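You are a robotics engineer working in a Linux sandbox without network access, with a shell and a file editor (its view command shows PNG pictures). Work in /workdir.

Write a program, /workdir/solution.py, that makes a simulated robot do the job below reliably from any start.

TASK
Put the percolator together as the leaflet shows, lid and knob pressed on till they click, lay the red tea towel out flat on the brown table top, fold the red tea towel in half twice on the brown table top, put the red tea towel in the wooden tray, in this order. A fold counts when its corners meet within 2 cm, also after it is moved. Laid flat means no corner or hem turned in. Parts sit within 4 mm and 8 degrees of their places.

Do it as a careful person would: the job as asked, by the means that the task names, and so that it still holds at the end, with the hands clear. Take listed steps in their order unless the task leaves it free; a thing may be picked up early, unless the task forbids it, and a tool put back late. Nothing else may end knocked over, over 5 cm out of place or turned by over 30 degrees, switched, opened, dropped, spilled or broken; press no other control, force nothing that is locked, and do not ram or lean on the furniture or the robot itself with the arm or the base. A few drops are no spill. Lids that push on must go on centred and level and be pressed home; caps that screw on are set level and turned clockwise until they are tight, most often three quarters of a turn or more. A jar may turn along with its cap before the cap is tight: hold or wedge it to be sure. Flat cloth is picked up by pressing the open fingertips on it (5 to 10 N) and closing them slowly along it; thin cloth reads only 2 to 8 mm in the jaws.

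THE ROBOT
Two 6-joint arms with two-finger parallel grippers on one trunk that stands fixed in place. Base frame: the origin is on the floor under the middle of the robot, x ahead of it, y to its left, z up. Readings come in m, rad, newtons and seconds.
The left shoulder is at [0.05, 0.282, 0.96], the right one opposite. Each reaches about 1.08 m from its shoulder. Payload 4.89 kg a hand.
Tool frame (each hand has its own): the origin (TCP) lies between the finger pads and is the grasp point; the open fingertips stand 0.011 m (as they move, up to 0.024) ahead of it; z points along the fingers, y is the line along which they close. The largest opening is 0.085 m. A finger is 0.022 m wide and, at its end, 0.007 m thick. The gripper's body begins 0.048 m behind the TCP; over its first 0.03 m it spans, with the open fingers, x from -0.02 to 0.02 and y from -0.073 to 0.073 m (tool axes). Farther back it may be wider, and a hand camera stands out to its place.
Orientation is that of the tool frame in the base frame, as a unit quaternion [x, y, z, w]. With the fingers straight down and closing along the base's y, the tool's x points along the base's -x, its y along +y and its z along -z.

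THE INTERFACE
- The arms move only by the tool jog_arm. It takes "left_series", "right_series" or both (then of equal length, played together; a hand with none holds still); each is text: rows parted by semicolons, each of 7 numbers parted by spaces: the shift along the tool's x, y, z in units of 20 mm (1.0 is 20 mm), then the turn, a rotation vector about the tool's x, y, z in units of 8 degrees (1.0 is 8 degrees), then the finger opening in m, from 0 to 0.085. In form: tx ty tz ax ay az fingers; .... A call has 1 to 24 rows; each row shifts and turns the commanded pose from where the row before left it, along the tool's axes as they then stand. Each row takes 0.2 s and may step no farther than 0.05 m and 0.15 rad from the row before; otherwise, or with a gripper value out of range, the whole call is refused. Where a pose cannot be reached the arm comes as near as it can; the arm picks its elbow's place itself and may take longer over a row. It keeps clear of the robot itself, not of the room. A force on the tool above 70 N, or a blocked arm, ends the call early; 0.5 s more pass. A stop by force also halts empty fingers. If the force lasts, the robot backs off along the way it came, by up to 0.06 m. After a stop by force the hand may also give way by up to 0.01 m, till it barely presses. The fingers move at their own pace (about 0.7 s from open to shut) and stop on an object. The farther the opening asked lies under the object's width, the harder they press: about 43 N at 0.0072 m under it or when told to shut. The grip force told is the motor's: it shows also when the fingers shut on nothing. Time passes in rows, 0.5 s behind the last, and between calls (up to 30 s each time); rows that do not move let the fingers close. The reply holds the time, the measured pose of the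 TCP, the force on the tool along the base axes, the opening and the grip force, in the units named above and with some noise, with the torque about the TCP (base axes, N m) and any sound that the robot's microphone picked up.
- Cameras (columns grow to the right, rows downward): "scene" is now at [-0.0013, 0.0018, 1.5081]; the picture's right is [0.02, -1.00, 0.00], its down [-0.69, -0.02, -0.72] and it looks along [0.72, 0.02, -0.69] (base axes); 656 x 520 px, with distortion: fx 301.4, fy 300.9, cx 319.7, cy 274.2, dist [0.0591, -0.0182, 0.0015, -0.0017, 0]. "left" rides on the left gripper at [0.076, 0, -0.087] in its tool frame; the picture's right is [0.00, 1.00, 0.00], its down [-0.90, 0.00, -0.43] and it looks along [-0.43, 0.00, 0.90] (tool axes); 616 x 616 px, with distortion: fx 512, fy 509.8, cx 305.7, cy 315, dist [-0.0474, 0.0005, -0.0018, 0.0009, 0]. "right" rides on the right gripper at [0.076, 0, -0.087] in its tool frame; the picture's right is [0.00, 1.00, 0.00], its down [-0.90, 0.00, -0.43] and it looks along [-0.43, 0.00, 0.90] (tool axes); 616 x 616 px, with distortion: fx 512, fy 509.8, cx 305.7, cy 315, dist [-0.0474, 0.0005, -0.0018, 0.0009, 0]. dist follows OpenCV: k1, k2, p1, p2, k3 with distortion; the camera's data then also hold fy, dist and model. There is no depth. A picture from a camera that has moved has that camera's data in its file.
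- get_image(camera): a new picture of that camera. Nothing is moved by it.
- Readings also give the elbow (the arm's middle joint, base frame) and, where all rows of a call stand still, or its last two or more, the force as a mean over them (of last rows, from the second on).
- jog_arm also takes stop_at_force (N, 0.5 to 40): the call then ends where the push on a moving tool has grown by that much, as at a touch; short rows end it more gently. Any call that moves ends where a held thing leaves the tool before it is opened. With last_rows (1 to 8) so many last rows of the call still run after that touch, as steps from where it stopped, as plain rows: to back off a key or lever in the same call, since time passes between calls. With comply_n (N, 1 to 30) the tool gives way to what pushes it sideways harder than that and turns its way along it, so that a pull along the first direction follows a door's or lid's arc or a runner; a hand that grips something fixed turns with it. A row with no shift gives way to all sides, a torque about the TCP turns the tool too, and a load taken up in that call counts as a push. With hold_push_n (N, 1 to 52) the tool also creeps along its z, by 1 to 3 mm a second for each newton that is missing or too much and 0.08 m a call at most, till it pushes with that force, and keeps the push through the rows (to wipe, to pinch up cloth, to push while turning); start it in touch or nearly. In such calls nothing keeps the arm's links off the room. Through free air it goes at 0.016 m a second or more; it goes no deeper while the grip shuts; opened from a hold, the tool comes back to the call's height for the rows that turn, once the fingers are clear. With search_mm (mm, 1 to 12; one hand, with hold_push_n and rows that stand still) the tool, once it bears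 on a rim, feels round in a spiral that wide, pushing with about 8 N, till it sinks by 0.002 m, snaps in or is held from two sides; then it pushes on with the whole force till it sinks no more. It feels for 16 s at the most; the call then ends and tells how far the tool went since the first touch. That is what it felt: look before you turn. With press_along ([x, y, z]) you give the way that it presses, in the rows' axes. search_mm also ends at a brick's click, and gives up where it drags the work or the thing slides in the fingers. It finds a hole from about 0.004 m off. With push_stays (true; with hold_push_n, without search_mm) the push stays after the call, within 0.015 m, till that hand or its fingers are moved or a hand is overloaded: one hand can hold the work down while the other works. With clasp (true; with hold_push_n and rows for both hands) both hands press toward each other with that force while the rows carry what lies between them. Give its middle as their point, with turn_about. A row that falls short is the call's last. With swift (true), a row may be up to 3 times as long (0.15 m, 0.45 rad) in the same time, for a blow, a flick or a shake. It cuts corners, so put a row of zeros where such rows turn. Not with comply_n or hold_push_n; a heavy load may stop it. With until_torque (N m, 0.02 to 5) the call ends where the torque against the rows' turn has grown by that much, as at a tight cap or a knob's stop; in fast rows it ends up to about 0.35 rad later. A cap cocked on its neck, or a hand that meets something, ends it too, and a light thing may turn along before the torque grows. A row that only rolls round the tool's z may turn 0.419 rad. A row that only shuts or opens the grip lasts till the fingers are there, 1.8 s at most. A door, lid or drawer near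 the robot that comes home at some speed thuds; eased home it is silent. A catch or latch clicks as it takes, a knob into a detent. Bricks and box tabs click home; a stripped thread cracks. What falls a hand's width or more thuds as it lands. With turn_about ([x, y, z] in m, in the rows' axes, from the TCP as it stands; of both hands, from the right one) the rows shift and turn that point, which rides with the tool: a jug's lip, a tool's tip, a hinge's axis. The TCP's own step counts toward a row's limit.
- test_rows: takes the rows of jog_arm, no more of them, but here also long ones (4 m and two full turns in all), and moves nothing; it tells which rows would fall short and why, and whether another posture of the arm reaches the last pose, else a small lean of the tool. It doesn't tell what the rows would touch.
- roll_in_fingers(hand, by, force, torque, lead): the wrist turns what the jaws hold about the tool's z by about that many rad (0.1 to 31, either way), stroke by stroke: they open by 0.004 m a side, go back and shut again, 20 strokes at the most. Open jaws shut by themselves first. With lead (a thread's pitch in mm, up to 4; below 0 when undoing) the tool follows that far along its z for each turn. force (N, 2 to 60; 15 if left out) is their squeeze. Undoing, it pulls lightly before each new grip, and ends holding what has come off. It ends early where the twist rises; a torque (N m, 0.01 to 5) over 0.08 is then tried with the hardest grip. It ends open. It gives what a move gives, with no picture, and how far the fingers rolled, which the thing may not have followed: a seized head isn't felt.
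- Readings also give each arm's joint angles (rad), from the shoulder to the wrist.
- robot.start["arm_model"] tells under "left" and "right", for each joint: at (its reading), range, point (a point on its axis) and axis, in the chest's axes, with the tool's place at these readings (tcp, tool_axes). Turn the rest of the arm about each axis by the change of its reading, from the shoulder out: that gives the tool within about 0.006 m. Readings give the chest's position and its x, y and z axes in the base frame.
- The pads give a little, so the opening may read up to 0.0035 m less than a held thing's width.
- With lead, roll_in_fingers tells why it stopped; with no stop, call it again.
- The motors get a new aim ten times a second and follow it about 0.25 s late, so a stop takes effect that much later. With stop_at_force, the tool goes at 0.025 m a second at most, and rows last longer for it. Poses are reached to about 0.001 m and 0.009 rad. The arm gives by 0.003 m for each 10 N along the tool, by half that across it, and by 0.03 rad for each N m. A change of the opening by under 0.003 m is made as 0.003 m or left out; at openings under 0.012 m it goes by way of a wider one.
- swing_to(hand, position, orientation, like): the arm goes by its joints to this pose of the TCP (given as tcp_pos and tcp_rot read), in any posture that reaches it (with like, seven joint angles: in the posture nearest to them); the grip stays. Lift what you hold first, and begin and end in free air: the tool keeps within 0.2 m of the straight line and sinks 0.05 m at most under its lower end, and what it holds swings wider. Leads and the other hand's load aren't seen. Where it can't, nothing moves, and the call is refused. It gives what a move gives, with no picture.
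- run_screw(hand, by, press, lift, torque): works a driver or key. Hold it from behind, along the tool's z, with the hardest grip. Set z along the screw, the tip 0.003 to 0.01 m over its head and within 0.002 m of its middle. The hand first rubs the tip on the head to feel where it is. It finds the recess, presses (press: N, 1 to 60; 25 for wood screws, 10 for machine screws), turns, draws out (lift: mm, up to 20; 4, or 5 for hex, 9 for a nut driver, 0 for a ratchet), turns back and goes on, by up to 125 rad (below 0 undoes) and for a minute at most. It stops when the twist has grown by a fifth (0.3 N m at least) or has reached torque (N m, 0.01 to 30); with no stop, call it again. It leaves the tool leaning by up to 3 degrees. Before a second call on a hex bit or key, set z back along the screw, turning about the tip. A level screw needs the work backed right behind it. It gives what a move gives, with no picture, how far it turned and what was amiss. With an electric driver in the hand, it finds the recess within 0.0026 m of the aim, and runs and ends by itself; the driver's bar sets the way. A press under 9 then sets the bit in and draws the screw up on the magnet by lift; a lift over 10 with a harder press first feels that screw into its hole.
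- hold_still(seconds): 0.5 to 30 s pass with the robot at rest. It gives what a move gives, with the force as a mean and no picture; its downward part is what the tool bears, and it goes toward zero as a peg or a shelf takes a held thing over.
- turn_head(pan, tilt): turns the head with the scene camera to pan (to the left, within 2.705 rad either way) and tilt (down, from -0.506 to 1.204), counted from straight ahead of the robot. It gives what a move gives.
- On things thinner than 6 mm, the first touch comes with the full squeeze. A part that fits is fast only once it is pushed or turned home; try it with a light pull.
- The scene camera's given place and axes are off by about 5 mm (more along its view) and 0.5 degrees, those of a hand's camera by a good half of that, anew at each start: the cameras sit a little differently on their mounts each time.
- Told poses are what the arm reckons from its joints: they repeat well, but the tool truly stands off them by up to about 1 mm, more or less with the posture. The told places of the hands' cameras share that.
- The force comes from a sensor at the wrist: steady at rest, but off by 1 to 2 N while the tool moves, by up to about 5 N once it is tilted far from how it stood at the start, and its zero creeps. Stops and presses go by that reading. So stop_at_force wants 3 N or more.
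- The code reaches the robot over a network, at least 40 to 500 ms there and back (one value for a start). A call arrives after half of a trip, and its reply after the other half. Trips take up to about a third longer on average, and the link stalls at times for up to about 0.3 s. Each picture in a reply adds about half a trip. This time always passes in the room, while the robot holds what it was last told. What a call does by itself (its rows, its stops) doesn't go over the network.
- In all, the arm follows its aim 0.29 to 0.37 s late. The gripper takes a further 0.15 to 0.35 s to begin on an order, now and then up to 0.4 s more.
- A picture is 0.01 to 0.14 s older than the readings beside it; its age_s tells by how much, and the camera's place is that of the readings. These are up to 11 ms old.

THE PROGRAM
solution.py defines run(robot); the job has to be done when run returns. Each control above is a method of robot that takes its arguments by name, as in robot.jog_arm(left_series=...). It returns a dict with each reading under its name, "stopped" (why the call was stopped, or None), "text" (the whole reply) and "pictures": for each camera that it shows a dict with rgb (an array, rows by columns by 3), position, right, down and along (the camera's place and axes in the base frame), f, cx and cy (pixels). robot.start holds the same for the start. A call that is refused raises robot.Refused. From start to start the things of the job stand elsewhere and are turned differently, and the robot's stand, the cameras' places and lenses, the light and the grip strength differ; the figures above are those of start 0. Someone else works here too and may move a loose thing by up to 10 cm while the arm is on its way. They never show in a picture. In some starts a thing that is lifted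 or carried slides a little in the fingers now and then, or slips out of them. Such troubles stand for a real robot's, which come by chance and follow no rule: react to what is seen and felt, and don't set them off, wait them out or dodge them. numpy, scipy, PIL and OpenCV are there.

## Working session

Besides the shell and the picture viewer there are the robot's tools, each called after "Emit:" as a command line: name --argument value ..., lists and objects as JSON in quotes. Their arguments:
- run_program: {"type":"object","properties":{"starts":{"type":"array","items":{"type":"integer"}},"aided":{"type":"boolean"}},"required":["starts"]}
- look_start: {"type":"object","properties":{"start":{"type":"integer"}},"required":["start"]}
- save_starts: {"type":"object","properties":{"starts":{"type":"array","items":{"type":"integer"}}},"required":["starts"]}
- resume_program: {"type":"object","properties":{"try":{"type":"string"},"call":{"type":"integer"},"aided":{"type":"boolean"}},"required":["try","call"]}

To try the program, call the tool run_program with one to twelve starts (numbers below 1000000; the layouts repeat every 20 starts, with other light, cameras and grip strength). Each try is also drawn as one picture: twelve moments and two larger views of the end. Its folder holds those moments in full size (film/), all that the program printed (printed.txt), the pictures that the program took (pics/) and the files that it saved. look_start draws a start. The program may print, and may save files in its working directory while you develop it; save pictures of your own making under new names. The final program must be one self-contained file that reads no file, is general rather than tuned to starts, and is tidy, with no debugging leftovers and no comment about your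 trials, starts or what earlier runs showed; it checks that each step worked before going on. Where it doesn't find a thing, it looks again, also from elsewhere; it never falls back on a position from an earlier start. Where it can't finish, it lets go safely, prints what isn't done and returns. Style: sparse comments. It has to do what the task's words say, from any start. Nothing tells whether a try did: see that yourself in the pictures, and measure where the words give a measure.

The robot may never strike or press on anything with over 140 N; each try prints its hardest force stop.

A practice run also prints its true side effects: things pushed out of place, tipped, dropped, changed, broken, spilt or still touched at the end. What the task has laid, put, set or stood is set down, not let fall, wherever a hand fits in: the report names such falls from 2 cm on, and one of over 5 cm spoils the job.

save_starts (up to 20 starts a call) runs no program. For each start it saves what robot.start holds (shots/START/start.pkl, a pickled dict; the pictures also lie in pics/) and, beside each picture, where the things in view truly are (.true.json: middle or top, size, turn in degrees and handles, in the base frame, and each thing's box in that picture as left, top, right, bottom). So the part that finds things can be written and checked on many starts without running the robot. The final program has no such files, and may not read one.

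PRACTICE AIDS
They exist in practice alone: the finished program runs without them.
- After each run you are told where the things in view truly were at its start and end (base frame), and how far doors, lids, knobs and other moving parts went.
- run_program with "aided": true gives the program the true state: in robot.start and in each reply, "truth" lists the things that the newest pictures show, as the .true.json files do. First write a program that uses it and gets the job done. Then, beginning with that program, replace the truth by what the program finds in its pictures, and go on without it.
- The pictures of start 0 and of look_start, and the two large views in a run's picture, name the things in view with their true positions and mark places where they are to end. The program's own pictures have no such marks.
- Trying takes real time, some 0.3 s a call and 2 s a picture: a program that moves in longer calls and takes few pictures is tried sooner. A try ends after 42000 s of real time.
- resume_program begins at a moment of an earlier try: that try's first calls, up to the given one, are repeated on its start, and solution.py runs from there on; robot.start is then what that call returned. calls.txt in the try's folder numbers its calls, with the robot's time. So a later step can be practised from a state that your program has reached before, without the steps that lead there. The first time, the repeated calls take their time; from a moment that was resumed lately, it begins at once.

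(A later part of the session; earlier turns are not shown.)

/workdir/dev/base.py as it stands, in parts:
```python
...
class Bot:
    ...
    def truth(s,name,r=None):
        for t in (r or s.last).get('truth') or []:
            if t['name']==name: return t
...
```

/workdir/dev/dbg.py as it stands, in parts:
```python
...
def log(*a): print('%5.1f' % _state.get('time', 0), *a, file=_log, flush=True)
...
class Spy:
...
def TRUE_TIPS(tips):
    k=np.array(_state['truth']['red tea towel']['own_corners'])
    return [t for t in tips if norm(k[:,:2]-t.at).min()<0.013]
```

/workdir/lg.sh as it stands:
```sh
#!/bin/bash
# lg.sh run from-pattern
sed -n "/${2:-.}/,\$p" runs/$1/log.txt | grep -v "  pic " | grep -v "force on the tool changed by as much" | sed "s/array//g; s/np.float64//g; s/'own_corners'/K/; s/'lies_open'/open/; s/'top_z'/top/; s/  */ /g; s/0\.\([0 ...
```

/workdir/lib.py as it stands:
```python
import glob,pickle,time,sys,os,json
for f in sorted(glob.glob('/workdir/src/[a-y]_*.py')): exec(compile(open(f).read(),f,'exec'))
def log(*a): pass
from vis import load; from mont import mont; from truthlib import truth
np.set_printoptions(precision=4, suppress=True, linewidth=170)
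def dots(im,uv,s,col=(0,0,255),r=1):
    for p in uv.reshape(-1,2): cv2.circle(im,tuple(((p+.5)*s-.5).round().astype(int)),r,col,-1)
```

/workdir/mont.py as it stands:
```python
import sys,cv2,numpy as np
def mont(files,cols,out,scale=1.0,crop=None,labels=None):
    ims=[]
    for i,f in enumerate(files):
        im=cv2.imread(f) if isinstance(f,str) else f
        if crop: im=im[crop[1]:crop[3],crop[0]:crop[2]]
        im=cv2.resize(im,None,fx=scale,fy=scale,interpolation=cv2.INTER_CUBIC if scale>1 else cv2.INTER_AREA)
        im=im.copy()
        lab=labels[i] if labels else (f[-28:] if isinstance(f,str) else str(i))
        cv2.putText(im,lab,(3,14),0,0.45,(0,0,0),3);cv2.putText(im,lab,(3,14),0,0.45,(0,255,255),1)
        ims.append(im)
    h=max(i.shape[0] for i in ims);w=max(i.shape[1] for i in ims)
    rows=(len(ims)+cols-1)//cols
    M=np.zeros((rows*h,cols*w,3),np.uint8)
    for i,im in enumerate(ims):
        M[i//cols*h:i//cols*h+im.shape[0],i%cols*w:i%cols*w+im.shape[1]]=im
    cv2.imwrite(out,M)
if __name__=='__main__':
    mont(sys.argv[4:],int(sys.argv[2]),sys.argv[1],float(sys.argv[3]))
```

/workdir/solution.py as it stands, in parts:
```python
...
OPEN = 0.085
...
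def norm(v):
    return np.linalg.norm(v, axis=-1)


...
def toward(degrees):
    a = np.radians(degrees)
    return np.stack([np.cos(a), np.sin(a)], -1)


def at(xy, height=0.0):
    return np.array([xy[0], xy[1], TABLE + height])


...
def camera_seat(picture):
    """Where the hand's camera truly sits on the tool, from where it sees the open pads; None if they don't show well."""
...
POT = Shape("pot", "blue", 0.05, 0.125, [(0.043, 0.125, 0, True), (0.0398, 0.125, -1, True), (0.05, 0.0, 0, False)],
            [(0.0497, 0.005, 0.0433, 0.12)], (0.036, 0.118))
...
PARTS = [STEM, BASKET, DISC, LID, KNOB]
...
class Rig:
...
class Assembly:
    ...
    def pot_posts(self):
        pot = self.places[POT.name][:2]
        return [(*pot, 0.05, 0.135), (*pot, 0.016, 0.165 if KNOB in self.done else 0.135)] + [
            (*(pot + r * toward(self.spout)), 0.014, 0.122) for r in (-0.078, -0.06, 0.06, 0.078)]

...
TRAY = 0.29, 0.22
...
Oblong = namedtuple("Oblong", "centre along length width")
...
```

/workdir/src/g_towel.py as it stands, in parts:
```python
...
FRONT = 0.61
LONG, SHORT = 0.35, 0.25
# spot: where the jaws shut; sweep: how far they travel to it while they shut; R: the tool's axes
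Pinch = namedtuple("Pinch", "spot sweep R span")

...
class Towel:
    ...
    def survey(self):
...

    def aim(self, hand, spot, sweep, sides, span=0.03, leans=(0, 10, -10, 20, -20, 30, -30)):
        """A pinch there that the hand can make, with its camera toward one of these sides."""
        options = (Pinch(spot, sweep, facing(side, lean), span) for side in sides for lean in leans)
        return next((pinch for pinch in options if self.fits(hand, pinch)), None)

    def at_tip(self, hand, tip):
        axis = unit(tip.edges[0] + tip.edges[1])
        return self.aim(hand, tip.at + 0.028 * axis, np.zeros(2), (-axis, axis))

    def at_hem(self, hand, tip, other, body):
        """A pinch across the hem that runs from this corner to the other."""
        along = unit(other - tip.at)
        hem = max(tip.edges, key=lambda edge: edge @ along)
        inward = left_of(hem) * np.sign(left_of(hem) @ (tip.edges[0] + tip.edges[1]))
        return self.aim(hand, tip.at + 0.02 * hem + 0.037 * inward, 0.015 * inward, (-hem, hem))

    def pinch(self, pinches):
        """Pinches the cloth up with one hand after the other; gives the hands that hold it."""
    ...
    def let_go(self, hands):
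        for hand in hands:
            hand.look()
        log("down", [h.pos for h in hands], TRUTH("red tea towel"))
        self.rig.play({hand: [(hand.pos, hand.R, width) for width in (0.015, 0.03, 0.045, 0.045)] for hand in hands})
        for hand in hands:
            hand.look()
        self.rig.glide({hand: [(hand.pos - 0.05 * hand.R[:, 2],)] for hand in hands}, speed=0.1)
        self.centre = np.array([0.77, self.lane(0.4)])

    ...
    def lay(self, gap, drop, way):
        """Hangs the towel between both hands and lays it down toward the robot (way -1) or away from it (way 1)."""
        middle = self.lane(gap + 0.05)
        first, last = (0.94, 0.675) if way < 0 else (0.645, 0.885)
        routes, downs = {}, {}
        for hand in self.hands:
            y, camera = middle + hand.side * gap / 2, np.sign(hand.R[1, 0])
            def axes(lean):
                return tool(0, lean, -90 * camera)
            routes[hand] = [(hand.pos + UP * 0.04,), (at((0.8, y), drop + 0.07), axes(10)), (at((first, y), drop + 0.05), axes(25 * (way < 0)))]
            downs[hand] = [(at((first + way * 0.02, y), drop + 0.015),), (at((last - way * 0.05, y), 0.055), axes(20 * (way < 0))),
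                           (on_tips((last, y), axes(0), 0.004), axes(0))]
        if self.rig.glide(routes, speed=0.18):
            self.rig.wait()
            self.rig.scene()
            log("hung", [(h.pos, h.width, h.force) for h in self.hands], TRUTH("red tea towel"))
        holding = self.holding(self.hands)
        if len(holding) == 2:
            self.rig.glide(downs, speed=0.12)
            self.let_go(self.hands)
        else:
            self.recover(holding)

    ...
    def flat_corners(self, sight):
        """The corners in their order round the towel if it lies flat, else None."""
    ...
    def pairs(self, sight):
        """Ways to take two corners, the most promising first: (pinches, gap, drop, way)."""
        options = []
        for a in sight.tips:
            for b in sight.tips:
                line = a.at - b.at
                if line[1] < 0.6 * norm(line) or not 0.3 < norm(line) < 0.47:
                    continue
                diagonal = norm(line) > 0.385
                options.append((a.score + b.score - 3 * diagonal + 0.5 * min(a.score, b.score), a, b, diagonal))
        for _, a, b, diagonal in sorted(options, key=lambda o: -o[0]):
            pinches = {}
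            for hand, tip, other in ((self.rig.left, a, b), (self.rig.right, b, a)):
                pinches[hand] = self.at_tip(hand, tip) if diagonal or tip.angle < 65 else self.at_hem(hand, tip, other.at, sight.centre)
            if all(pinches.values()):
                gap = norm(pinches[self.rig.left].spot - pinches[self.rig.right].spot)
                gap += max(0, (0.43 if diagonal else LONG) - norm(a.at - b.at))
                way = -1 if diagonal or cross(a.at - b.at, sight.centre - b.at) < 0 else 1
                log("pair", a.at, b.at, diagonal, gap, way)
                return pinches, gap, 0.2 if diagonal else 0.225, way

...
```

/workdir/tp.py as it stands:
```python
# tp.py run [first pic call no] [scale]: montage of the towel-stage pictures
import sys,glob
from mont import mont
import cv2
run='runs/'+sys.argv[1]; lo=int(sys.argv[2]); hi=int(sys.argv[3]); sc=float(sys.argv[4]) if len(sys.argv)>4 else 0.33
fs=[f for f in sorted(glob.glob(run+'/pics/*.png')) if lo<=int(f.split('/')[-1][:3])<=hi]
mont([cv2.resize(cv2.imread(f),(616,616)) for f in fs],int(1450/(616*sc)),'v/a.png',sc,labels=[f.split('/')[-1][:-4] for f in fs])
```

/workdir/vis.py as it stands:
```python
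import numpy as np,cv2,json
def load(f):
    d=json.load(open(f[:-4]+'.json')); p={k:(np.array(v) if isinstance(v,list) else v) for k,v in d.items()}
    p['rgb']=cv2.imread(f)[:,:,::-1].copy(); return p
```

View /workdir/v/a.png

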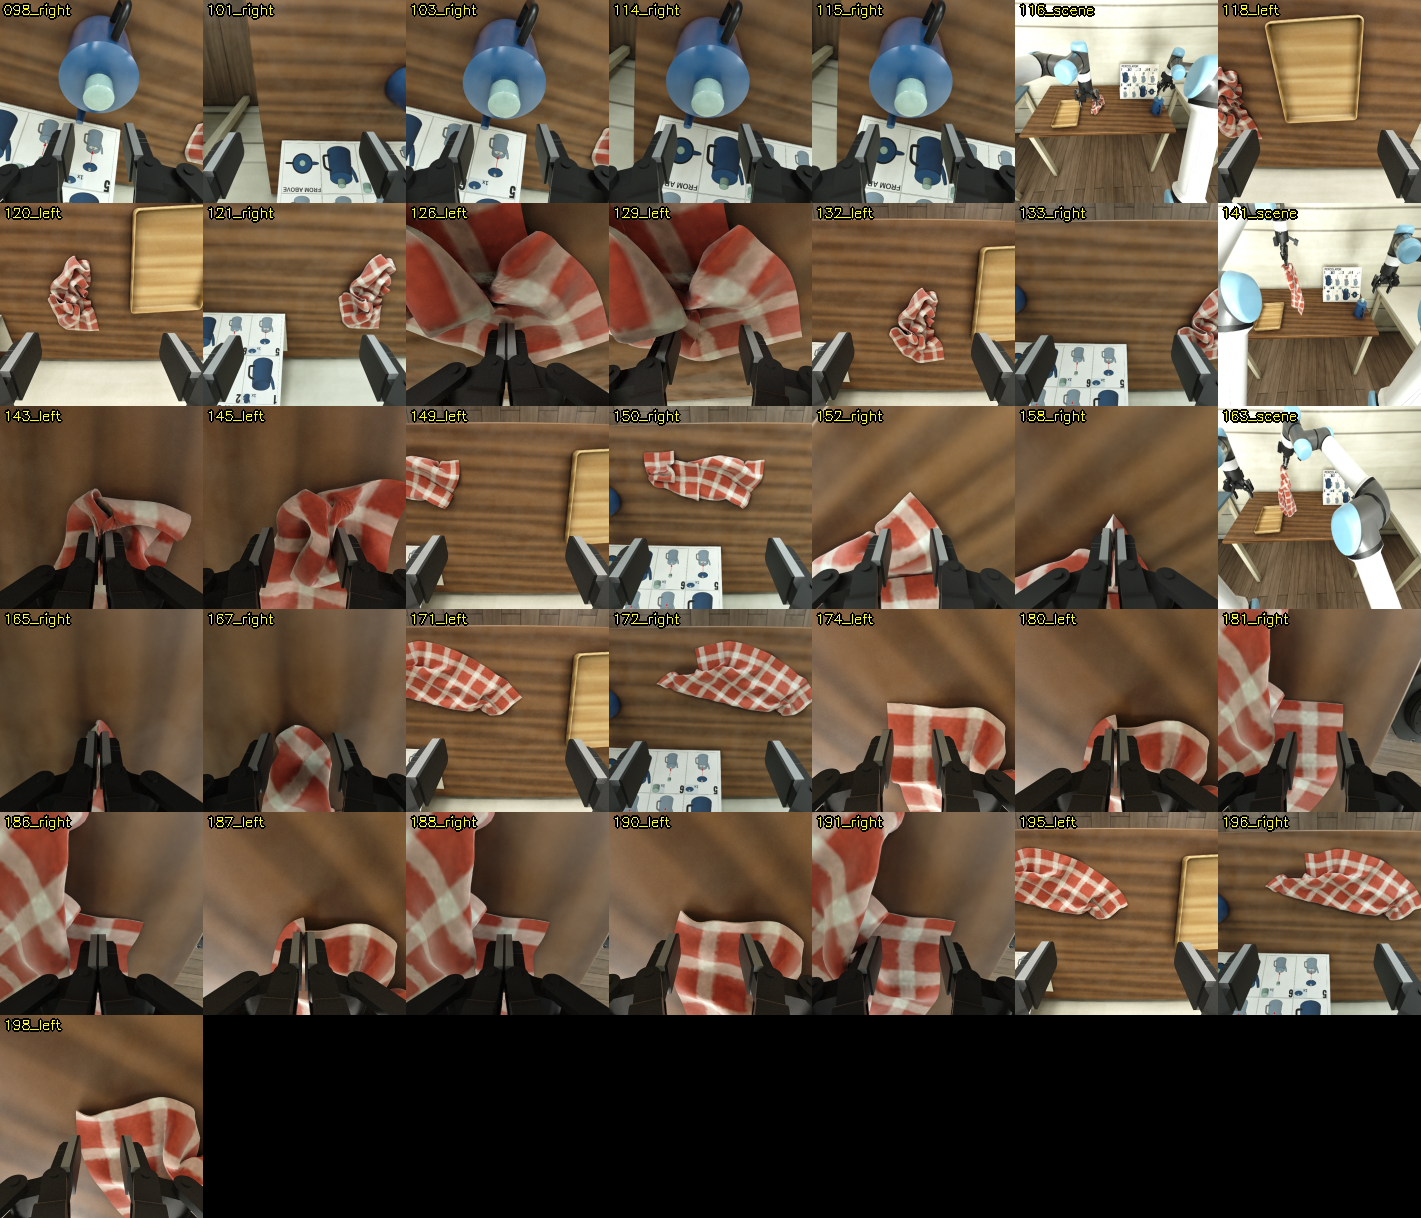

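```bash
cd /workdir && ./lg.sh 010_start53 "STATE" 230 | grep -v "flat?\| tray "; ./lg.sh 010_start56 "STATE" 230 | grep -v "flat?\| tray "; python3 tp.py 010_start56 112 260
```

```text
147.1 STATE [.841, -.396, 0.74] 174
154.5 sight True [.966 .179] [([1.087, .255], 83, (-0.03)), ([.958, .077], 103, (-0.11)), ([.822, .228], 95, (-1.1)), ([.868, .136], 125, (-1.2)), ([.831, .243], 85, (-1.32)), ([.823, .175], 79, (-1.35)), ([.943, .227], 112, (-2.3
163.6 touch left [.930 .251 .763] [-0.1 0.1 0.8]
173.3 pinch left [.929 .251 .764] [-3.6 0. 6.7] .001
175.1 lifted [.930 .250 .769] 0.0 {K: [[.842, .189, .741], [.946, .221, .741], [1.087, .255, .741], [.928, .081, .741]], open: 0.31, top: .796}
175.1 down [([.930, .250, .769])] {K: [[.842, .189, .741], [.946, .221, .741], [1.087, .255, .741], [.928, .081, .741]], open: 0.31, top: .796}
183.9 sight True [.962 .178] [([1.088, .257], 80, (0.01)), ([.817, .235], 91, (-0.63)), ([.931, .079], 64, (-1.49))] {K: [[.842, .189, .741], [.946, .221, .741], [1.087, .255, .741], [.928, .081, .741]], open: 0.31, top: .796}
191.4 touch left [.954 .092 .766] [-0.9 -0.6 1.7]
199.3 pinch left [.955 .093 .767] [0.1 0. 6.8] .002
200.4 lifted [.955 .093 .772] .002 {K: [[.842, .189, .741], [.947, .221, .741], [1.097, .233, .741], [.933, .081, .745]], open: 0.3, top: .797}
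205.6 hung [.739 .191 1.2097] .002 {K: [[.767, .163, .823], [.658, .183, .741], [.742, .137, .951], [0.74, .159, 1.194]], open: 0.16, top: 1.199}
211.3 down [([ .740, -.260, .771])] {K: [[.867, .011, .741], [.653, .122, .741], [.771, -.067, .742], [.742, -.296, .763]], open: 0.52, top: .786}
219.5 sight True [ .729 -.075] [([.867, .009], 85, (0.56)), ([.653, .122], 95, (0.38)), ([.607, .015], 120, (-0.86)), ([0.73, -.317], 114, (-2.21))] {K: [[.867, .011, .741], [.653, .122, .741], [.771, -.066, .742], [0.73, -.315, .
219.5 pair [.867 .008] [ .729 -.316] False .308 1
228.2 touch left [.838 .003 .765] [ 0. -0.1 1.1]
231.3 pinch left [.826 .009 .765] [ 0.8 -1.7 7.4] .008
232.4 lifted [.825 0.01 .769] .001 {K: [[.838, .031, .742], [.653, .122, .741], [.775, -0.06, .743], [0.74, -.309, .741]], open: 0.52, top: .784}
235.9 touch right [ .725 -.286 .764] [-0.7 -0.5 2.2]
239.0 pinch right [ .713 -.278 .765] [ 1. -1.7 7.5] .001
240.1 lifted [ .713 -.278 .770] .001 {K: [[.839, .031, .742], [.653, .122, .741], [.777, -.064, .743], [.735, -0.29, .741]], open: 0.5, top: .783}
245.1 hung [(([.644, .153, 1.0149]), .001, ([ 0.3, -0.4, 0. ])), (([ .644, -.154 , 1.0143]), .001, ([ 0.5, 0.2, -0.2]))] {K: [[.644, .181, .989], [.671, .174, .746], [.619, -.092, .773], [.662, -.133, .974]], open: 0.2, top: 1.004
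249.4 down [([.884, .155, .768]), ([ .885, -.153, .769])] {K: [[.885, .182, .741], [.704, .137, .741], [.657, -.097, .744], [.873, -.126, .741]], open: 0.73, top: .769}
257.8 sight True [.771 .008] [([.645, -0.16], 92, (0.27)), ([.907, .184], 79, (-0.32)), ([.667, .144], 137, (-1.85)), ([.886, -.135], 70, (-1.88)), ([.701, .176], 127, (-2.3))] {K: [[.906, .184, .742], [.704, .137, .741], [.656, -
266.5 touch left [.895 .158 .765] [-0.3 -0.5 0.9]
271.4 pinch left [.894 .158 .765] [-0.5 -0.2 7.6] .001
272.5 lifted [.894 .158 .771] .001 {K: [[.905, .179, 0.76], [.703, .144, .741], [.656, -.095, .746], [.864, -0.13, .741]], open: 0.72, top: .773}
276.2 !! 169 ['left hand out of reach, approached as far as the arm can: row 13 (row 13: joint 6 at its end (1 is at the shoulder); short by .012 m and 0.14 rad)']
277.1 !! 170 ['left hand out of reach, approached as far as the arm can: row 1 (row 1: joint 6 at its end (1 is at the shoulder); short by .012 m and 0.14 rad)']
278.2 hung [.847 .163 .938] .001 {K: [[0.87, .163, .937], [.748, .182, .741], [.674, -.049, .745], [.906, -0.05, .741]], open: 0.57, top: .937}
281.3 !! 173 ['left hand out of reach, approached as far as the arm can: row 11 (row 11: joint 6 at its end (1 is at the shoulder); short by .019 m and 0.07 rad)']
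282.2 !! 174 ['left hand out of reach, approached as far as the arm can: row 1 (row 1: joint 6 at its end (1 is at the shoulder); short by .019 m and 0.07 rad)']
282.2 down [([.739, .115, 1.1237])] {K: [[.762, .112, 1.123], [.776, 0.18, .881], [0.67, .076, .747], [.765, 0.24, 0.75]], open: 0.14, top: 1.123}
288.3 !! 179 ['left hand out of reach, approached as far as the arm can: row 2 (row 2: joint 6 at its end (1 is at the shoulder); short by .003 m and .105 rad)']
288.3 sight True [.760 .141] [([.681, .048], 100, (0.3)), ([.717, .247], 76, (-0.23)), ([.749, .251], 113, (-0.32)), ([.683, .193], 91, (-0.43)), ([.645, .161], 108, (-0.71)), ([.855, .099], 118, (-0.74)), ([.865, .234], 69, (-0.9
290.5 !! 182 ['left hand out of reach, approached as far as the arm can: row 1 (row 1: joint 6 at its end (1 is at the shoulder); short by .004 m and .035 rad)']
291.4 !! 183 ['left hand out of reach, approached as far as the arm can: row 1 (row 1: joint 6 at its end (1 is at the shoulder); short by .015 m and 0.14 rad)']
297.9 !! 186 ['right hand out of reach, approached as far as the arm can: row 7 (row 7: the arm would meet the other arm; short by .007 m and .017 rad)']
298.9 !! 187 ['right hand out of reach, approached as far as the arm can: row 1 (row 1: the arm would meet the other arm; short by .011 m and .035 rad)']
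301.0 touch right [.693 .055 .838] [0. 0.3 0.6]
141.8 STATE [.820, -.459, 0.74] 178
149.1 sight True [.905 .046] [([.842, -0.04], 97, (0.39)), ([.807, .174], 98, (-0.25)), ([.871, 0.17], 98, (-0.48)), ([1.055, .052], 71, (-1.78))] {K: [[.806, .121, .741], [.907, .094, .743], [1.058, .054, .741], [.842, -.041, .74
155.6 touch right [ .864 -.023 .768] [0.5 0.4 2.3]
163.5 pinch right [ .864 -.022 .768] [-0.9 0.8 7.3] .005
165.3 lifted [ .863 -.023 .773] .001 {K: [[.806, .121, .741], [.908, .094, .743], [1.058, .056, .741], [.862, -.055, .741]], open: 0.31, top: .793}
170.2 hung [.739 .154 1.2095] .001 {K: [[.725, .175, .912], [.776, .228, .843], [.735, .182, .969], [.734, .191, 1.11]], open: 0.13, top: 1.208}
175.8 down [([ .742, -.295, .768])] {K: [[.694, -.102, .741], [0.77, .053, .747], [.757, -0.1, .744], [0.72, -.226, .741]], open: 0.36, top: .798}
184.6 sight True [ .741 -.133 ] [([0.73, -.313], 94, (-0.5)), ([.645, -0.07], 101, (-0.51)), ([.776, .053], 83, (-0.56)), ([.821, -.114], 120, (-1.49)), ([0.75, -.308], 122, (-2.08))] {K: [[.694, -.102, .741], [0.77, .052, .749], 
193.4 touch right [.756 .032 .765] [0.2 0.4 1.5]
202.5 pinch right [.757 .032 .765] [0.3 0.5 6.9] .000
203.6 lifted [.756 .032 .770] .000 {K: [[.694, -.102, .741], [.775, 0.05, .743], [.759, -0.1, .743], [.716, -.224, .741]], open: 0.36, top: .795}
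203.6 down [([.756, .032, .770])] {K: [[.694, -.102, .741], [.775, 0.05, .743], [.759, -0.1, .743], [.716, -.224, .741]], open: 0.36, top: .795}
212.7 sight True [ .741 -.134] [([.731, -.314], 91, (-0.35)), ([.645, -.064], 95, (-0.46)), ([0.78, .055], 70, (-1.4)), ([.825, -0.12], 133, (-2.62))] {K: [[.694, -.102, .741], [.776, .054, .744], [.758, -0.1, .743], [.716, -.224,
222.7 touch right [.761 .035 .765] [0.8 0.3 0.6]
226.8 pinch right [.762 .035 .765] [ 0.8 -1. 6.3] 0.0
227.9 lifted [.762 .035 .769] 0.0 {K: [[.693, -.102, .741], [.774, .056, .746], [.759, -.099, .743], [.716, -.224, .741]], open: 0.37, top: .796}
227.9 down [([.762 , .035, .769])] {K: [[.693, -.102, .741], [.774, .056, .746], [.759, -.099, .743], [.716, -.224, .741]], open: 0.37, top: .796}
236.9 sight True [ .742 -.133] [([.645, -.063], 94, (-0.35)), ([.732, -.314], 91, (-0.36)), ([.777, .057], 70, (-0.77)), ([.826, -0.12], 132, (-2.3))] {K: [[.693, -.102, .741], [.774, .056, .746], [.759, -.099, .743], [.716, -.224
245.6 touch right [.759 .034 .765] [0.2 0. 1.4]
249.7 pinch right [.760 .035 .765] [ 0.1 -1.3 7.7] 0.0
250.8 lifted [.759 .035 .770] 0.0 {K: [[.693, -.102, .741], [.776, .056, .748], [.759, -.099, .743], [.716, -.223, .741]], open: 0.37, top: .796}
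250.8 down [([.759, .035, .770])] {K: [[.693, -.102, .741], [.776, .056, .748], [.759, -.099, .743], [.716, -.223, .741]], open: 0.37, top: .796}
259.7 sight True [ .742 -.133] [([.645, -.064], 94, (-0.27)), ([.731, -.313], 92, (-0.36)), ([.779, .057], 70, (-0.98))] {K: [[.693, -.102, .741], [.775, .056, .748], [.759, -.099, .743], [.716, -.223, .741]], open: 0.37, top: .79
268.3 touch right [.761 .036 .765] [-0.5 -0.2 0.7]
272.4 pinch right [.761 .036 .765] [ 0.4 -0.8 7.4] 0.0
273.5 lifted [0.76 .036 .770] 0.0 {K: [[.693, -.102, .741], [.776, .057, .746], [.759, -.099, .743], [.716, -.223, .741]], open: 0.37, top: .796}
273.5 down [([0.76 , .036, .770])] {K: [[.693, -.102, .741], [.776, .057, .746], [.759, -.099, .743], [.716, -.223, .741]], open: 0.37, top: .796}
```

View /workdir/v/a.png

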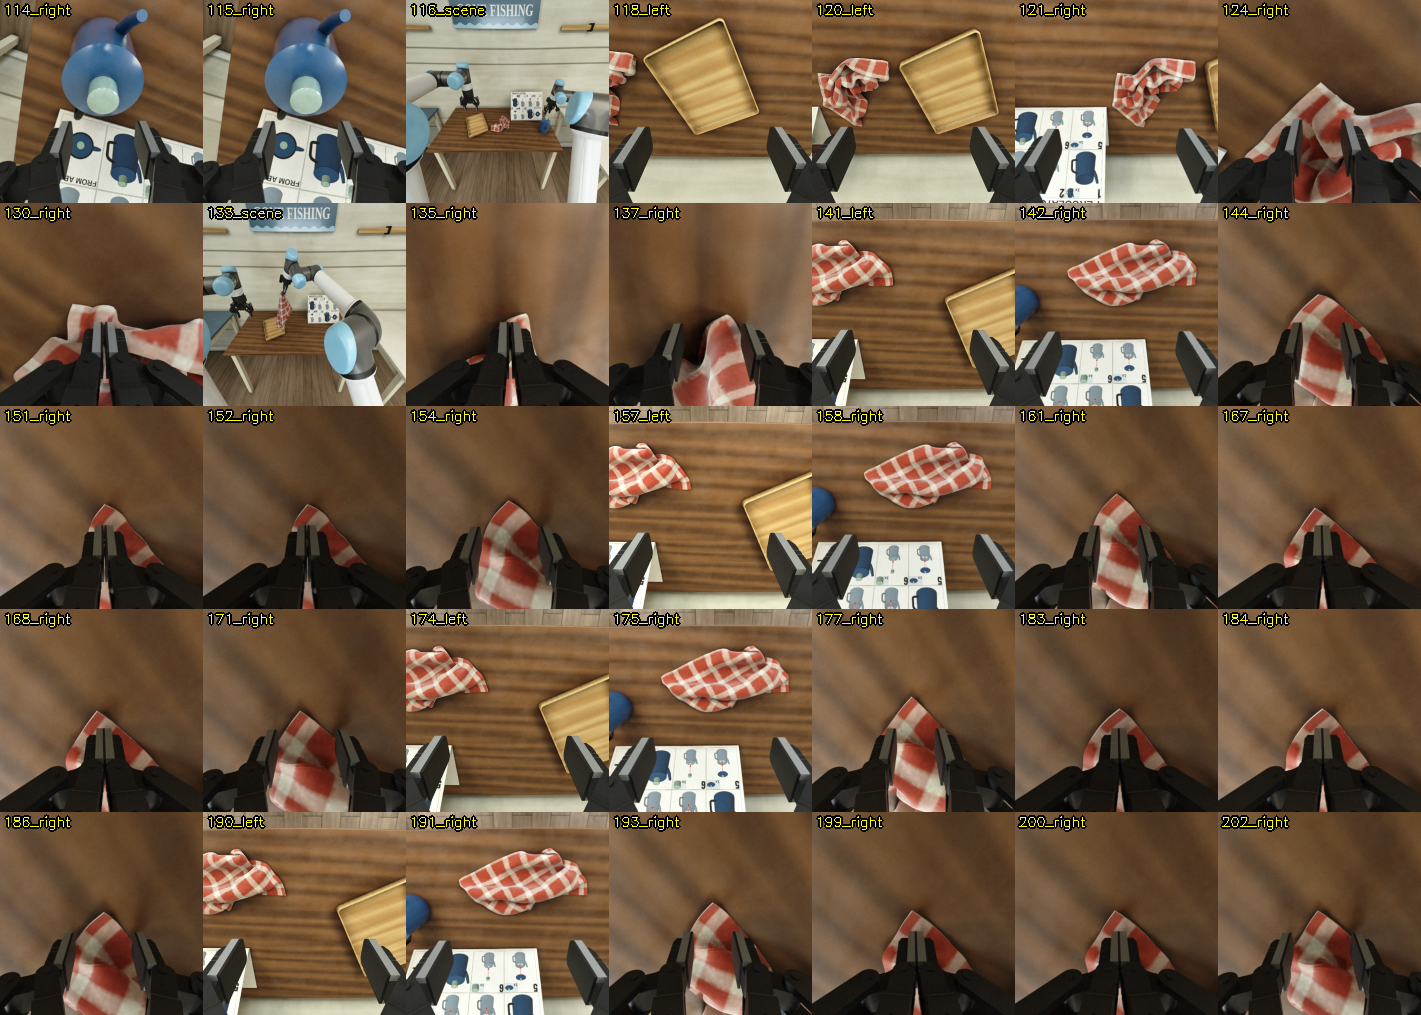

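```bash
cd /workdir && python3 - <<'E'
from mont import mont
a='runs/010_start56/pics/';b='runs/010_start55/pics/'
fs=[a+'144_right.png',a+'151_right.png',a+'161_right.png',a+'167_right.png',b+'181_right.png',b+'186_right.png',b+'174_left.png',b+'180_left.png']
mont(fs,4,'v/a.png',1.1,crop=(150,220,470,520))
E
grep -n "right_\|left_" /dev/null; sed -n 95,135p runs/010_start56/calls.txt | tr '\n' '|'
```

```text
95 142.1 s get_image|96 142.3 s get_image|97 145.4 s jog_arm|98 145.5 s get_image|99 149.1 s jog_arm|100 149.2 s get_image|101 149.3 s get_image|102 152.5 s jog_arm|103 152.5 s get_image|104 153.9 s jog_arm|105 155.6 s jog_arm|106 163.5 s jog_arm|107 165.3 s jog_arm|108 165.3 s get_image|109 169.1 s jog_arm|110 170.2 s hold_still|111 170.2 s get_image|112 175.8 s jog_arm|113 175.8 s get_image|114 179.0 s jog_arm|115 179.1 s get_image|116 180.8 s jog_arm|117 184.6 s jog_arm|118 184.6 s get_image|119 184.7 s get_image|120 190.2 s jog_arm|121 190.3 s get_image|122 191.7 s jog_arm|123 193.4 s jog_arm|124 202.5 s jog_arm|125 203.6 s jog_arm|126 203.7 s get_image|127 203.8 s get_image|128 206.2 s jog_arm|129 206.2 s get_image|130 208.0 s jog_arm|131 212.7 s jog_arm|132 212.8 s get_image|133 212.9 s get_image|134 218.4 s jog_arm|135 218.4 s get_image|
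```

View /workdir/v/a.png

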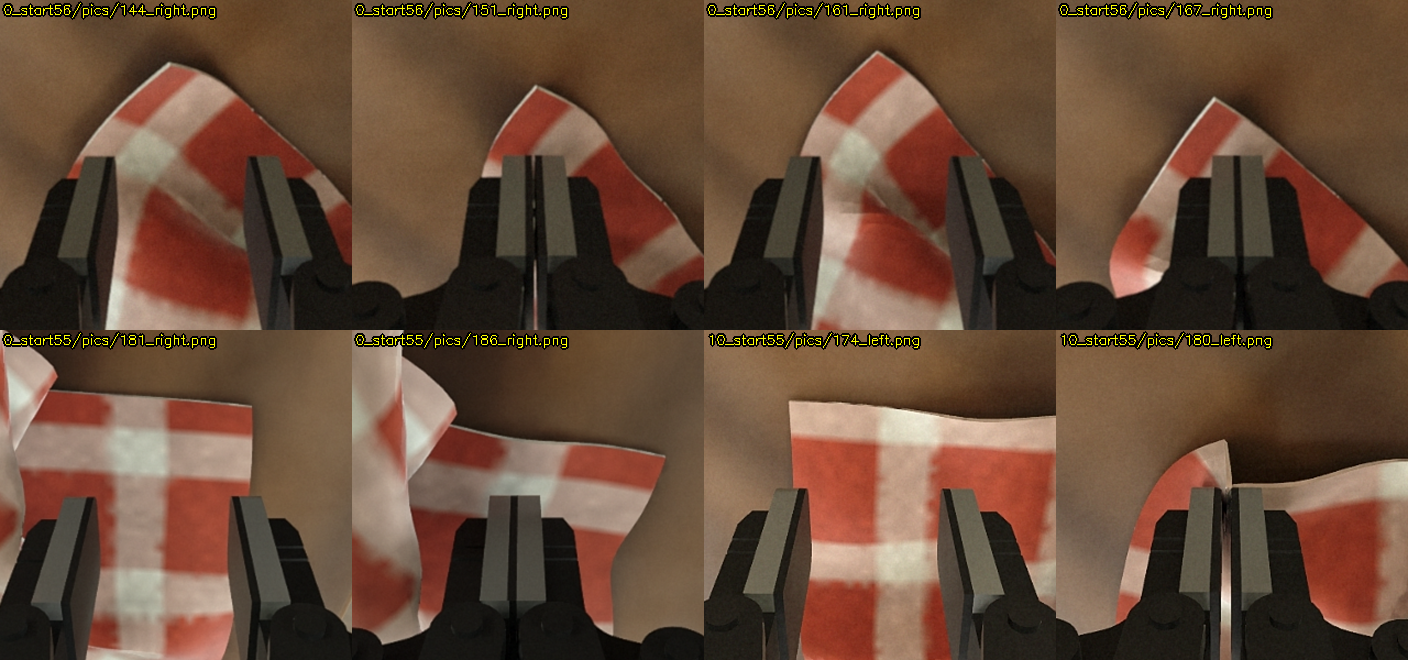

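```bash
cd /workdir && grep -n " pic" runs/010_start53/log.txt | sed -n 36,60p | awk '{printf "%s %s %s | ",$1,$3,$4}'; python3 tp.py 010_start53 150 203
```

```text
113:200.4 124 left | 115:205.6 127 scene | 117:211.3 129 left | 119:213.8 131 left | 120:219.5 134 left | 121:219.5 135 right | 125:224.9 137 left | 129:232.4 142 left | 131:232.4 143 right | 135:240.1 148 right | 137:245.1 151 scene | 139:249.4 153 left | 140:249.4 154 right | 142:252.0 156 left | 143:252.0 157 right | 144:257.8 160 left | 145:257.8 161 right | 148:263.2 163 left | 152:272.5 168 left | 156:278.2 172 scene | 160:282.2 175 left | 162:284.7 177 left | 164:288.3 180 left | 165:288.3 181 right | 170:291.4 184 right | 
```

View /workdir/v/a.png

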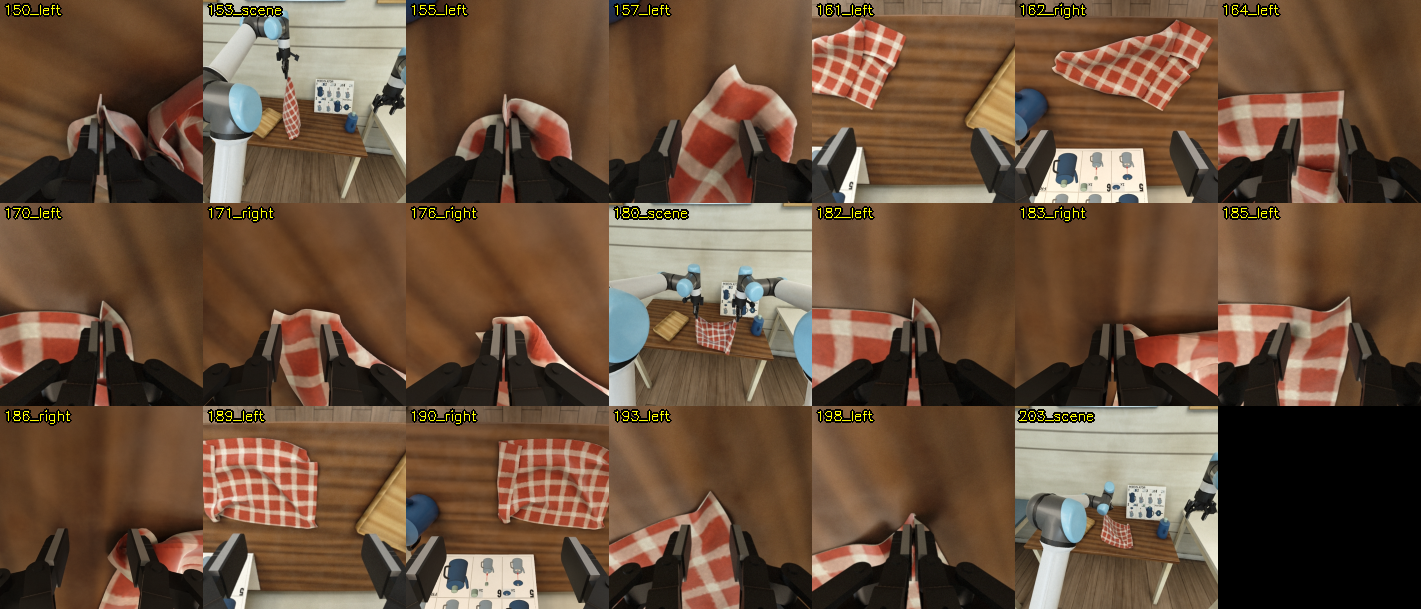

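```bash
cd /workdir && cat > res.py <<'E'
# res.py RUN devfile : builds solution.py for resume_program (embeds arm model, camera seats, pot and tray)
import sys,re
exec(open('lib.py').read())
run='runs/'+sys.argv[1]; n=int(run.split('start')[-1])%20
st=pickle.load(open('shots/%d/start.pkl'%n,'rb'))
seats={c:[a.tolist() for a in camera_seat(load(run+'/pics/000_%s.png'%c))] for c in('left','right')}
L=open(run+'/log.txt').read()
pot,spout=re.search(r'STATE (\[.*\]) (\S+)',L).groups()
T=truth(n)['wooden tray inside']
def plain(o):
    if isinstance(o,dict): return {k:plain(v) for k,v in o.items()}
    return o.tolist() if hasattr(o,'tolist') else o
pre='''
_MODEL=%r
_SEATS=%r
def resumed(robot):
    global camera_seat
    spy=Spy(robot); start=dict(robot.hold_still(seconds=0.5)); start['arm_model']=_MODEL; start['pictures']={'left':'left','right':'right'}
    spy.start=start; camera_seat=lambda c:[np.array(a) for a in _SEATS[c]]
    rig=Rig(spy)
    for h in (rig.left,rig.right): h.asked=min(OPEN,h.width) if h.width>0.009 else 0
    pot=Assembly(rig); pot.places[POT.name]=np.array(%s); pot.spout=%s; pot.done=list(PARTS)
    towel=Towel(rig,pot.pot_posts()); towel.tray=Oblong(np.array(%r),toward(%r),*TRAY); towel.centre=np.array([0.77,0.0])
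    return rig,pot,towel
'''%(plain(st['arm_model']),seats,pot,spout,T['top'][:2],T['yaw']+90)
src=''.join(open(f).read() for f in sorted(glob.glob('src/[a-y]_*.py')))
open('solution.py','w').write(src+open('dev/dbg.py').read()+pre+open(sys.argv[2]).read())
E
python3 - <<'E'
s=open('/workdir/src/g_towel.py').read()
s=s.replace("def aim(self, hand, spot, sweep, sides, span=0.03,","def aim(self, hand, spot, sweep, sides, span=SPAN,")
s=s.replace("LONG, SHORT = 0.35, 0.25\n","LONG, SHORT = 0.35, 0.25\nSPAN, INSET = 0.044, 0.006\n")
s=s.replace("tip.at + 0.02 * hem + 0.037 * inward, 0.015 * inward,","tip.at + 0.02 * hem + (INSET + SPAN) * inward, SPAN / 2 * inward,")
s=s.replace("tip.at + 0.028 * axis","tip.at + 0.036 * axis")
s=s.replace("(at((0.8, y), drop + 0.07), axes(10)), (at((first, y), drop + 0.05), axes(25 * (way < 0)))]","(at((0.78, y), drop + 0.11), axes(10)), (at((first, y), drop + 0.08), axes(32 * (way < 0)))]")
s=s.replace("downs[hand] = [(at((first + way * 0.02, y), drop + 0.015),),","downs[hand] = [(at((first + way * 0.015, y), drop + 0.02),),")
s=s.replace("first, last = (0.94, 0.675) if way < 0 else (0.645, 0.885)","first, last = (0.94, 0.685) if way < 0 else (0.645, 0.88)")
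s=s.replace("diagonal = norm(line) > 0.385","diagonal = norm(line) > 0.4")
s=s.replace("for width in (0.015, 0.03, 0.045, 0.045)]","for width in (0.015, 0.03, 0.045, 0.06, 0.06)]")
s=s.replace("[(hand.pos, hand.R, width) for width","[(hand.pos, hand.R, width) for width")
open('/workdir/src/g_towel.py','w').write(s)
E
cat > dev/x1.py <<'E'
def run(robot):
    rig,pot,towel=resumed(robot)
    for _ in range(2):
        sight=towel.survey(); log('FLAT',bool(towel.flat_corners(sight)))
        pair=towel.pairs(sight._replace(tips=TRUE_TIPS(sight.tips)))
        if not pair or len(towel.pinch(pair[0]))<2: return
        towel.lay(*pair[1:])
    sight=towel.survey(); log('FLAT',bool(towel.flat_corners(sight)))
E
python3 res.py 010_start55 dev/x1.py; sed -n 138,143p runs/010_start55/calls.txt
```

```text
138 247.1 s get_image
139 249.1 s jog_arm
140 252.9 s jog_arm
141 253.1 s get_image
142 253.3 s get_image
143 258.9 s jog_arm
```

Emit:
resume_program --try "010_start55" --call 140 --aided true

```text
start 55: the program ran to its end; ended at 341 s after 56 calls; force stops 0; side effects: none; picture: runs/011_start55/film.png
truly, at the start (base frame, m): percolator pot middle [0.802, -0.204, 0.802], turned 174.0 degrees; pump stem middle [0.657, 0.053, 0.798], turned -151.0 degrees; grounds basket middle [0.888, -0.45, 0.759], turned -70.0 degrees; spreader disc middle [0.685, -0.053, 0.747], turned 28.0 degrees; percolator lid middle [0.725, -0.394, 0.754], turned 33.0 degrees; lid knob middle [0.671, -0.207, 0.753], turned -172.0 degrees; red tea towel middle [0.901, 0.158, 0.759], its own corners [[0.801, 0.152, 0.741], [0.894, 0.202, 0.741], [1.053, 0.233, 0.741], [0.909, 0.085, 0.741]], 28% lying open; brown table top top [0.91, 0.1, 0.74], turned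 -90.0 degrees; wooden tray inside top [0.802, 0.432, 0.744], turned -86.0 degrees
truly, at the end (base frame, m): percolator pot middle [0.802, -0.459, 0.802], turned 173.0 degrees; percolator lid middle [0.804, -0.46, 0.873], turned 46.0 degrees; lid knob middle [0.804, -0.46, 0.89], turned -177.0 degrees; red tea towel middle [0.781, 0.002, 0.744], its own corners [[0.91, -0.208, 0.749], [0.643, -0.186, 0.741], [0.669, 0.196, 0.741], [0.897, 0.203, 0.741]], 88% lying open; brown table top top [0.91, 0.1, 0.74], turned -90.0 degrees; wooden tray inside top [0.802, 0.432, 0.744], turned -86.0 degrees
```

```bash
cd /workdir; ./lg.sh 011_start55 . 330; python3 tp.py 011_start55 1 300 0.39
```

```text
255.5 sight True [ .745 -.037] [([0.79, .183], 86, (0.56)), ([.655, -.177], 95, (0.46)), ([.748, -0.29], 69, (-0.81))] {K: [[.744, -.283, .757], [.655, -.176, .742], [.789, .183, .741], [.735, 0.05, .745]], open: 0.49, top: .776}
255.5 flat? Oblong(centre=([ .734, -.044]), along=([.255, .966]), length=(.466), width=(.174)) .694
255.5 FLAT False
255.5 pair [0.79 .182] [ .654 -.176] False .299 -1
265.1 touch left [.795 .149 .763] [-0.1 0. 1.7]
268.7 pinch left [.810 .133 .766] [-1.5 1.5 7. ] .002
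269.9 lifted [.809 .133 .771] .002 {K: [[.744, -.283, .757], [.654, -.176, .742], [.814, .157, .741], [.735, 0.05, .747]], open: 0.47, top: .776}
273.7 touch right [ .677 -.150 .763] [-0.2 0.1 1.5]
277.4 pinch right [ .698 -.145 .765] [-1.7 -0.6 7.2] .002
278.6 lifted [ .698 -.145 .771] .002 {K: [[0.74, -.284, 0.75], [.687, -.169, .741], [.814, .157, .741], [.736, 0.05, .747]], open: 0.44, top: .776}
284.2 hung [(([.940, .149, 1.0448]), .002, ([ 0. , -0.9, -0.8])), (([ .939, -.149, 1.045 ]), .002, ([ 0.4, 0.1, -0.6]))] {K: [[.997, -.186, .813], [.952, -.171, 1.006], [.952, .168, 1.007], [.981, .183, .813]], open: 0.27, top: 1.036}
289.1 down [([.684, .148 , .768]), ([ .685, -.150, .769])] {K: [[.899, -.219, .747], [.667, -.171, .741], [.666, .165, .741], [.904, 0.19, .741]], open: 0.81, top: .765}
298.8 sight True [ .794 -.011] [([0.65, -.171], 92, (0.55)), ([.904, .192], 94, (0.45)), ([.644, .155], 87, (0.36)), ([.906, -.223], 78, (0.28))] {K: [[.899, -.219, .748], [0.65, -.172, .742], [.645, .155, .741], [.904, 0.19, .741]], open: 0.84, top: .765}
298.8 flat? Oblong(centre=([ .787, -.017]), along=([-.018, .999]), length=(.413), width=(.278)) .834
298.8 FLAT False
298.8 pair [.644 .154] [ .650 -.171 ] False .344 -1
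307.0 touch left [.677 .149 .763] [-0.8 0.4 2.2]
310.6 pinch left [.697 .158 .765] [-1.8 -1.5 6.1] .002
311.9 lifted [.697 .160 .771] .002 {K: [[0.9, -.219, .748], [0.65, -.172, .742], [.675, .172, .741], [.901, .191, .741]], open: 0.83, top: .769}
315.7 touch right [ .681 -.156 .763] [ 0.2 -0.3 1.8]
319.2 pinch right [ .703 -.160 .765] [-1.7 0.8 6.7] .002
320.4 lifted [ .703 -.160 .771] .002 {K: [[.893, -.221, .748], [.683, -.178, .741], [.675, .172, .741], [.905, .189, .741]], open: 0.8, top: .769}
325.9 hung [(([.940, .172, 1.0444]), .002, ([-1. , -1.2, -2. ])), (([ .939, -.172, 1.0453]), .002, ([ 0.5, 0.8, -0.8]))] {K: [[.986, -.208, .809], [0.95, -.193, 1.007], [0.95, .194, 1.008], [.979, .193, .811]], open: 0.2, top: 1.039}
330.9 down [([.685, .173, .768]), ([ .687, -.170, .767])] {K: [[0.91, -.208, .748], [0.67, -.187, .741], [.671, .191, .743], [.897, .203, .741]], open: 0.83, top: .773}
340.4 sight True [ .790 -.009] [([.898, .206], 92, (0.48)), ([.645, -.186], 100, (0.32)), ([.919, -.212], 76, (-0.05)), ([.669, .194], 69, (-2.04)), ([.694, .206], 136, (-2.6))] {K: [[0.91, -.208, .749], [.643, -.186, .741], [.669, .196, .741], [.897, .203, .741]], open: 0.88, top: .772}
340.4 flat? Oblong(centre=([ .784, -.001 ]), along=([.017, .999]), length=(.415), width=(.273)) .880
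340.4 FLAT False
```

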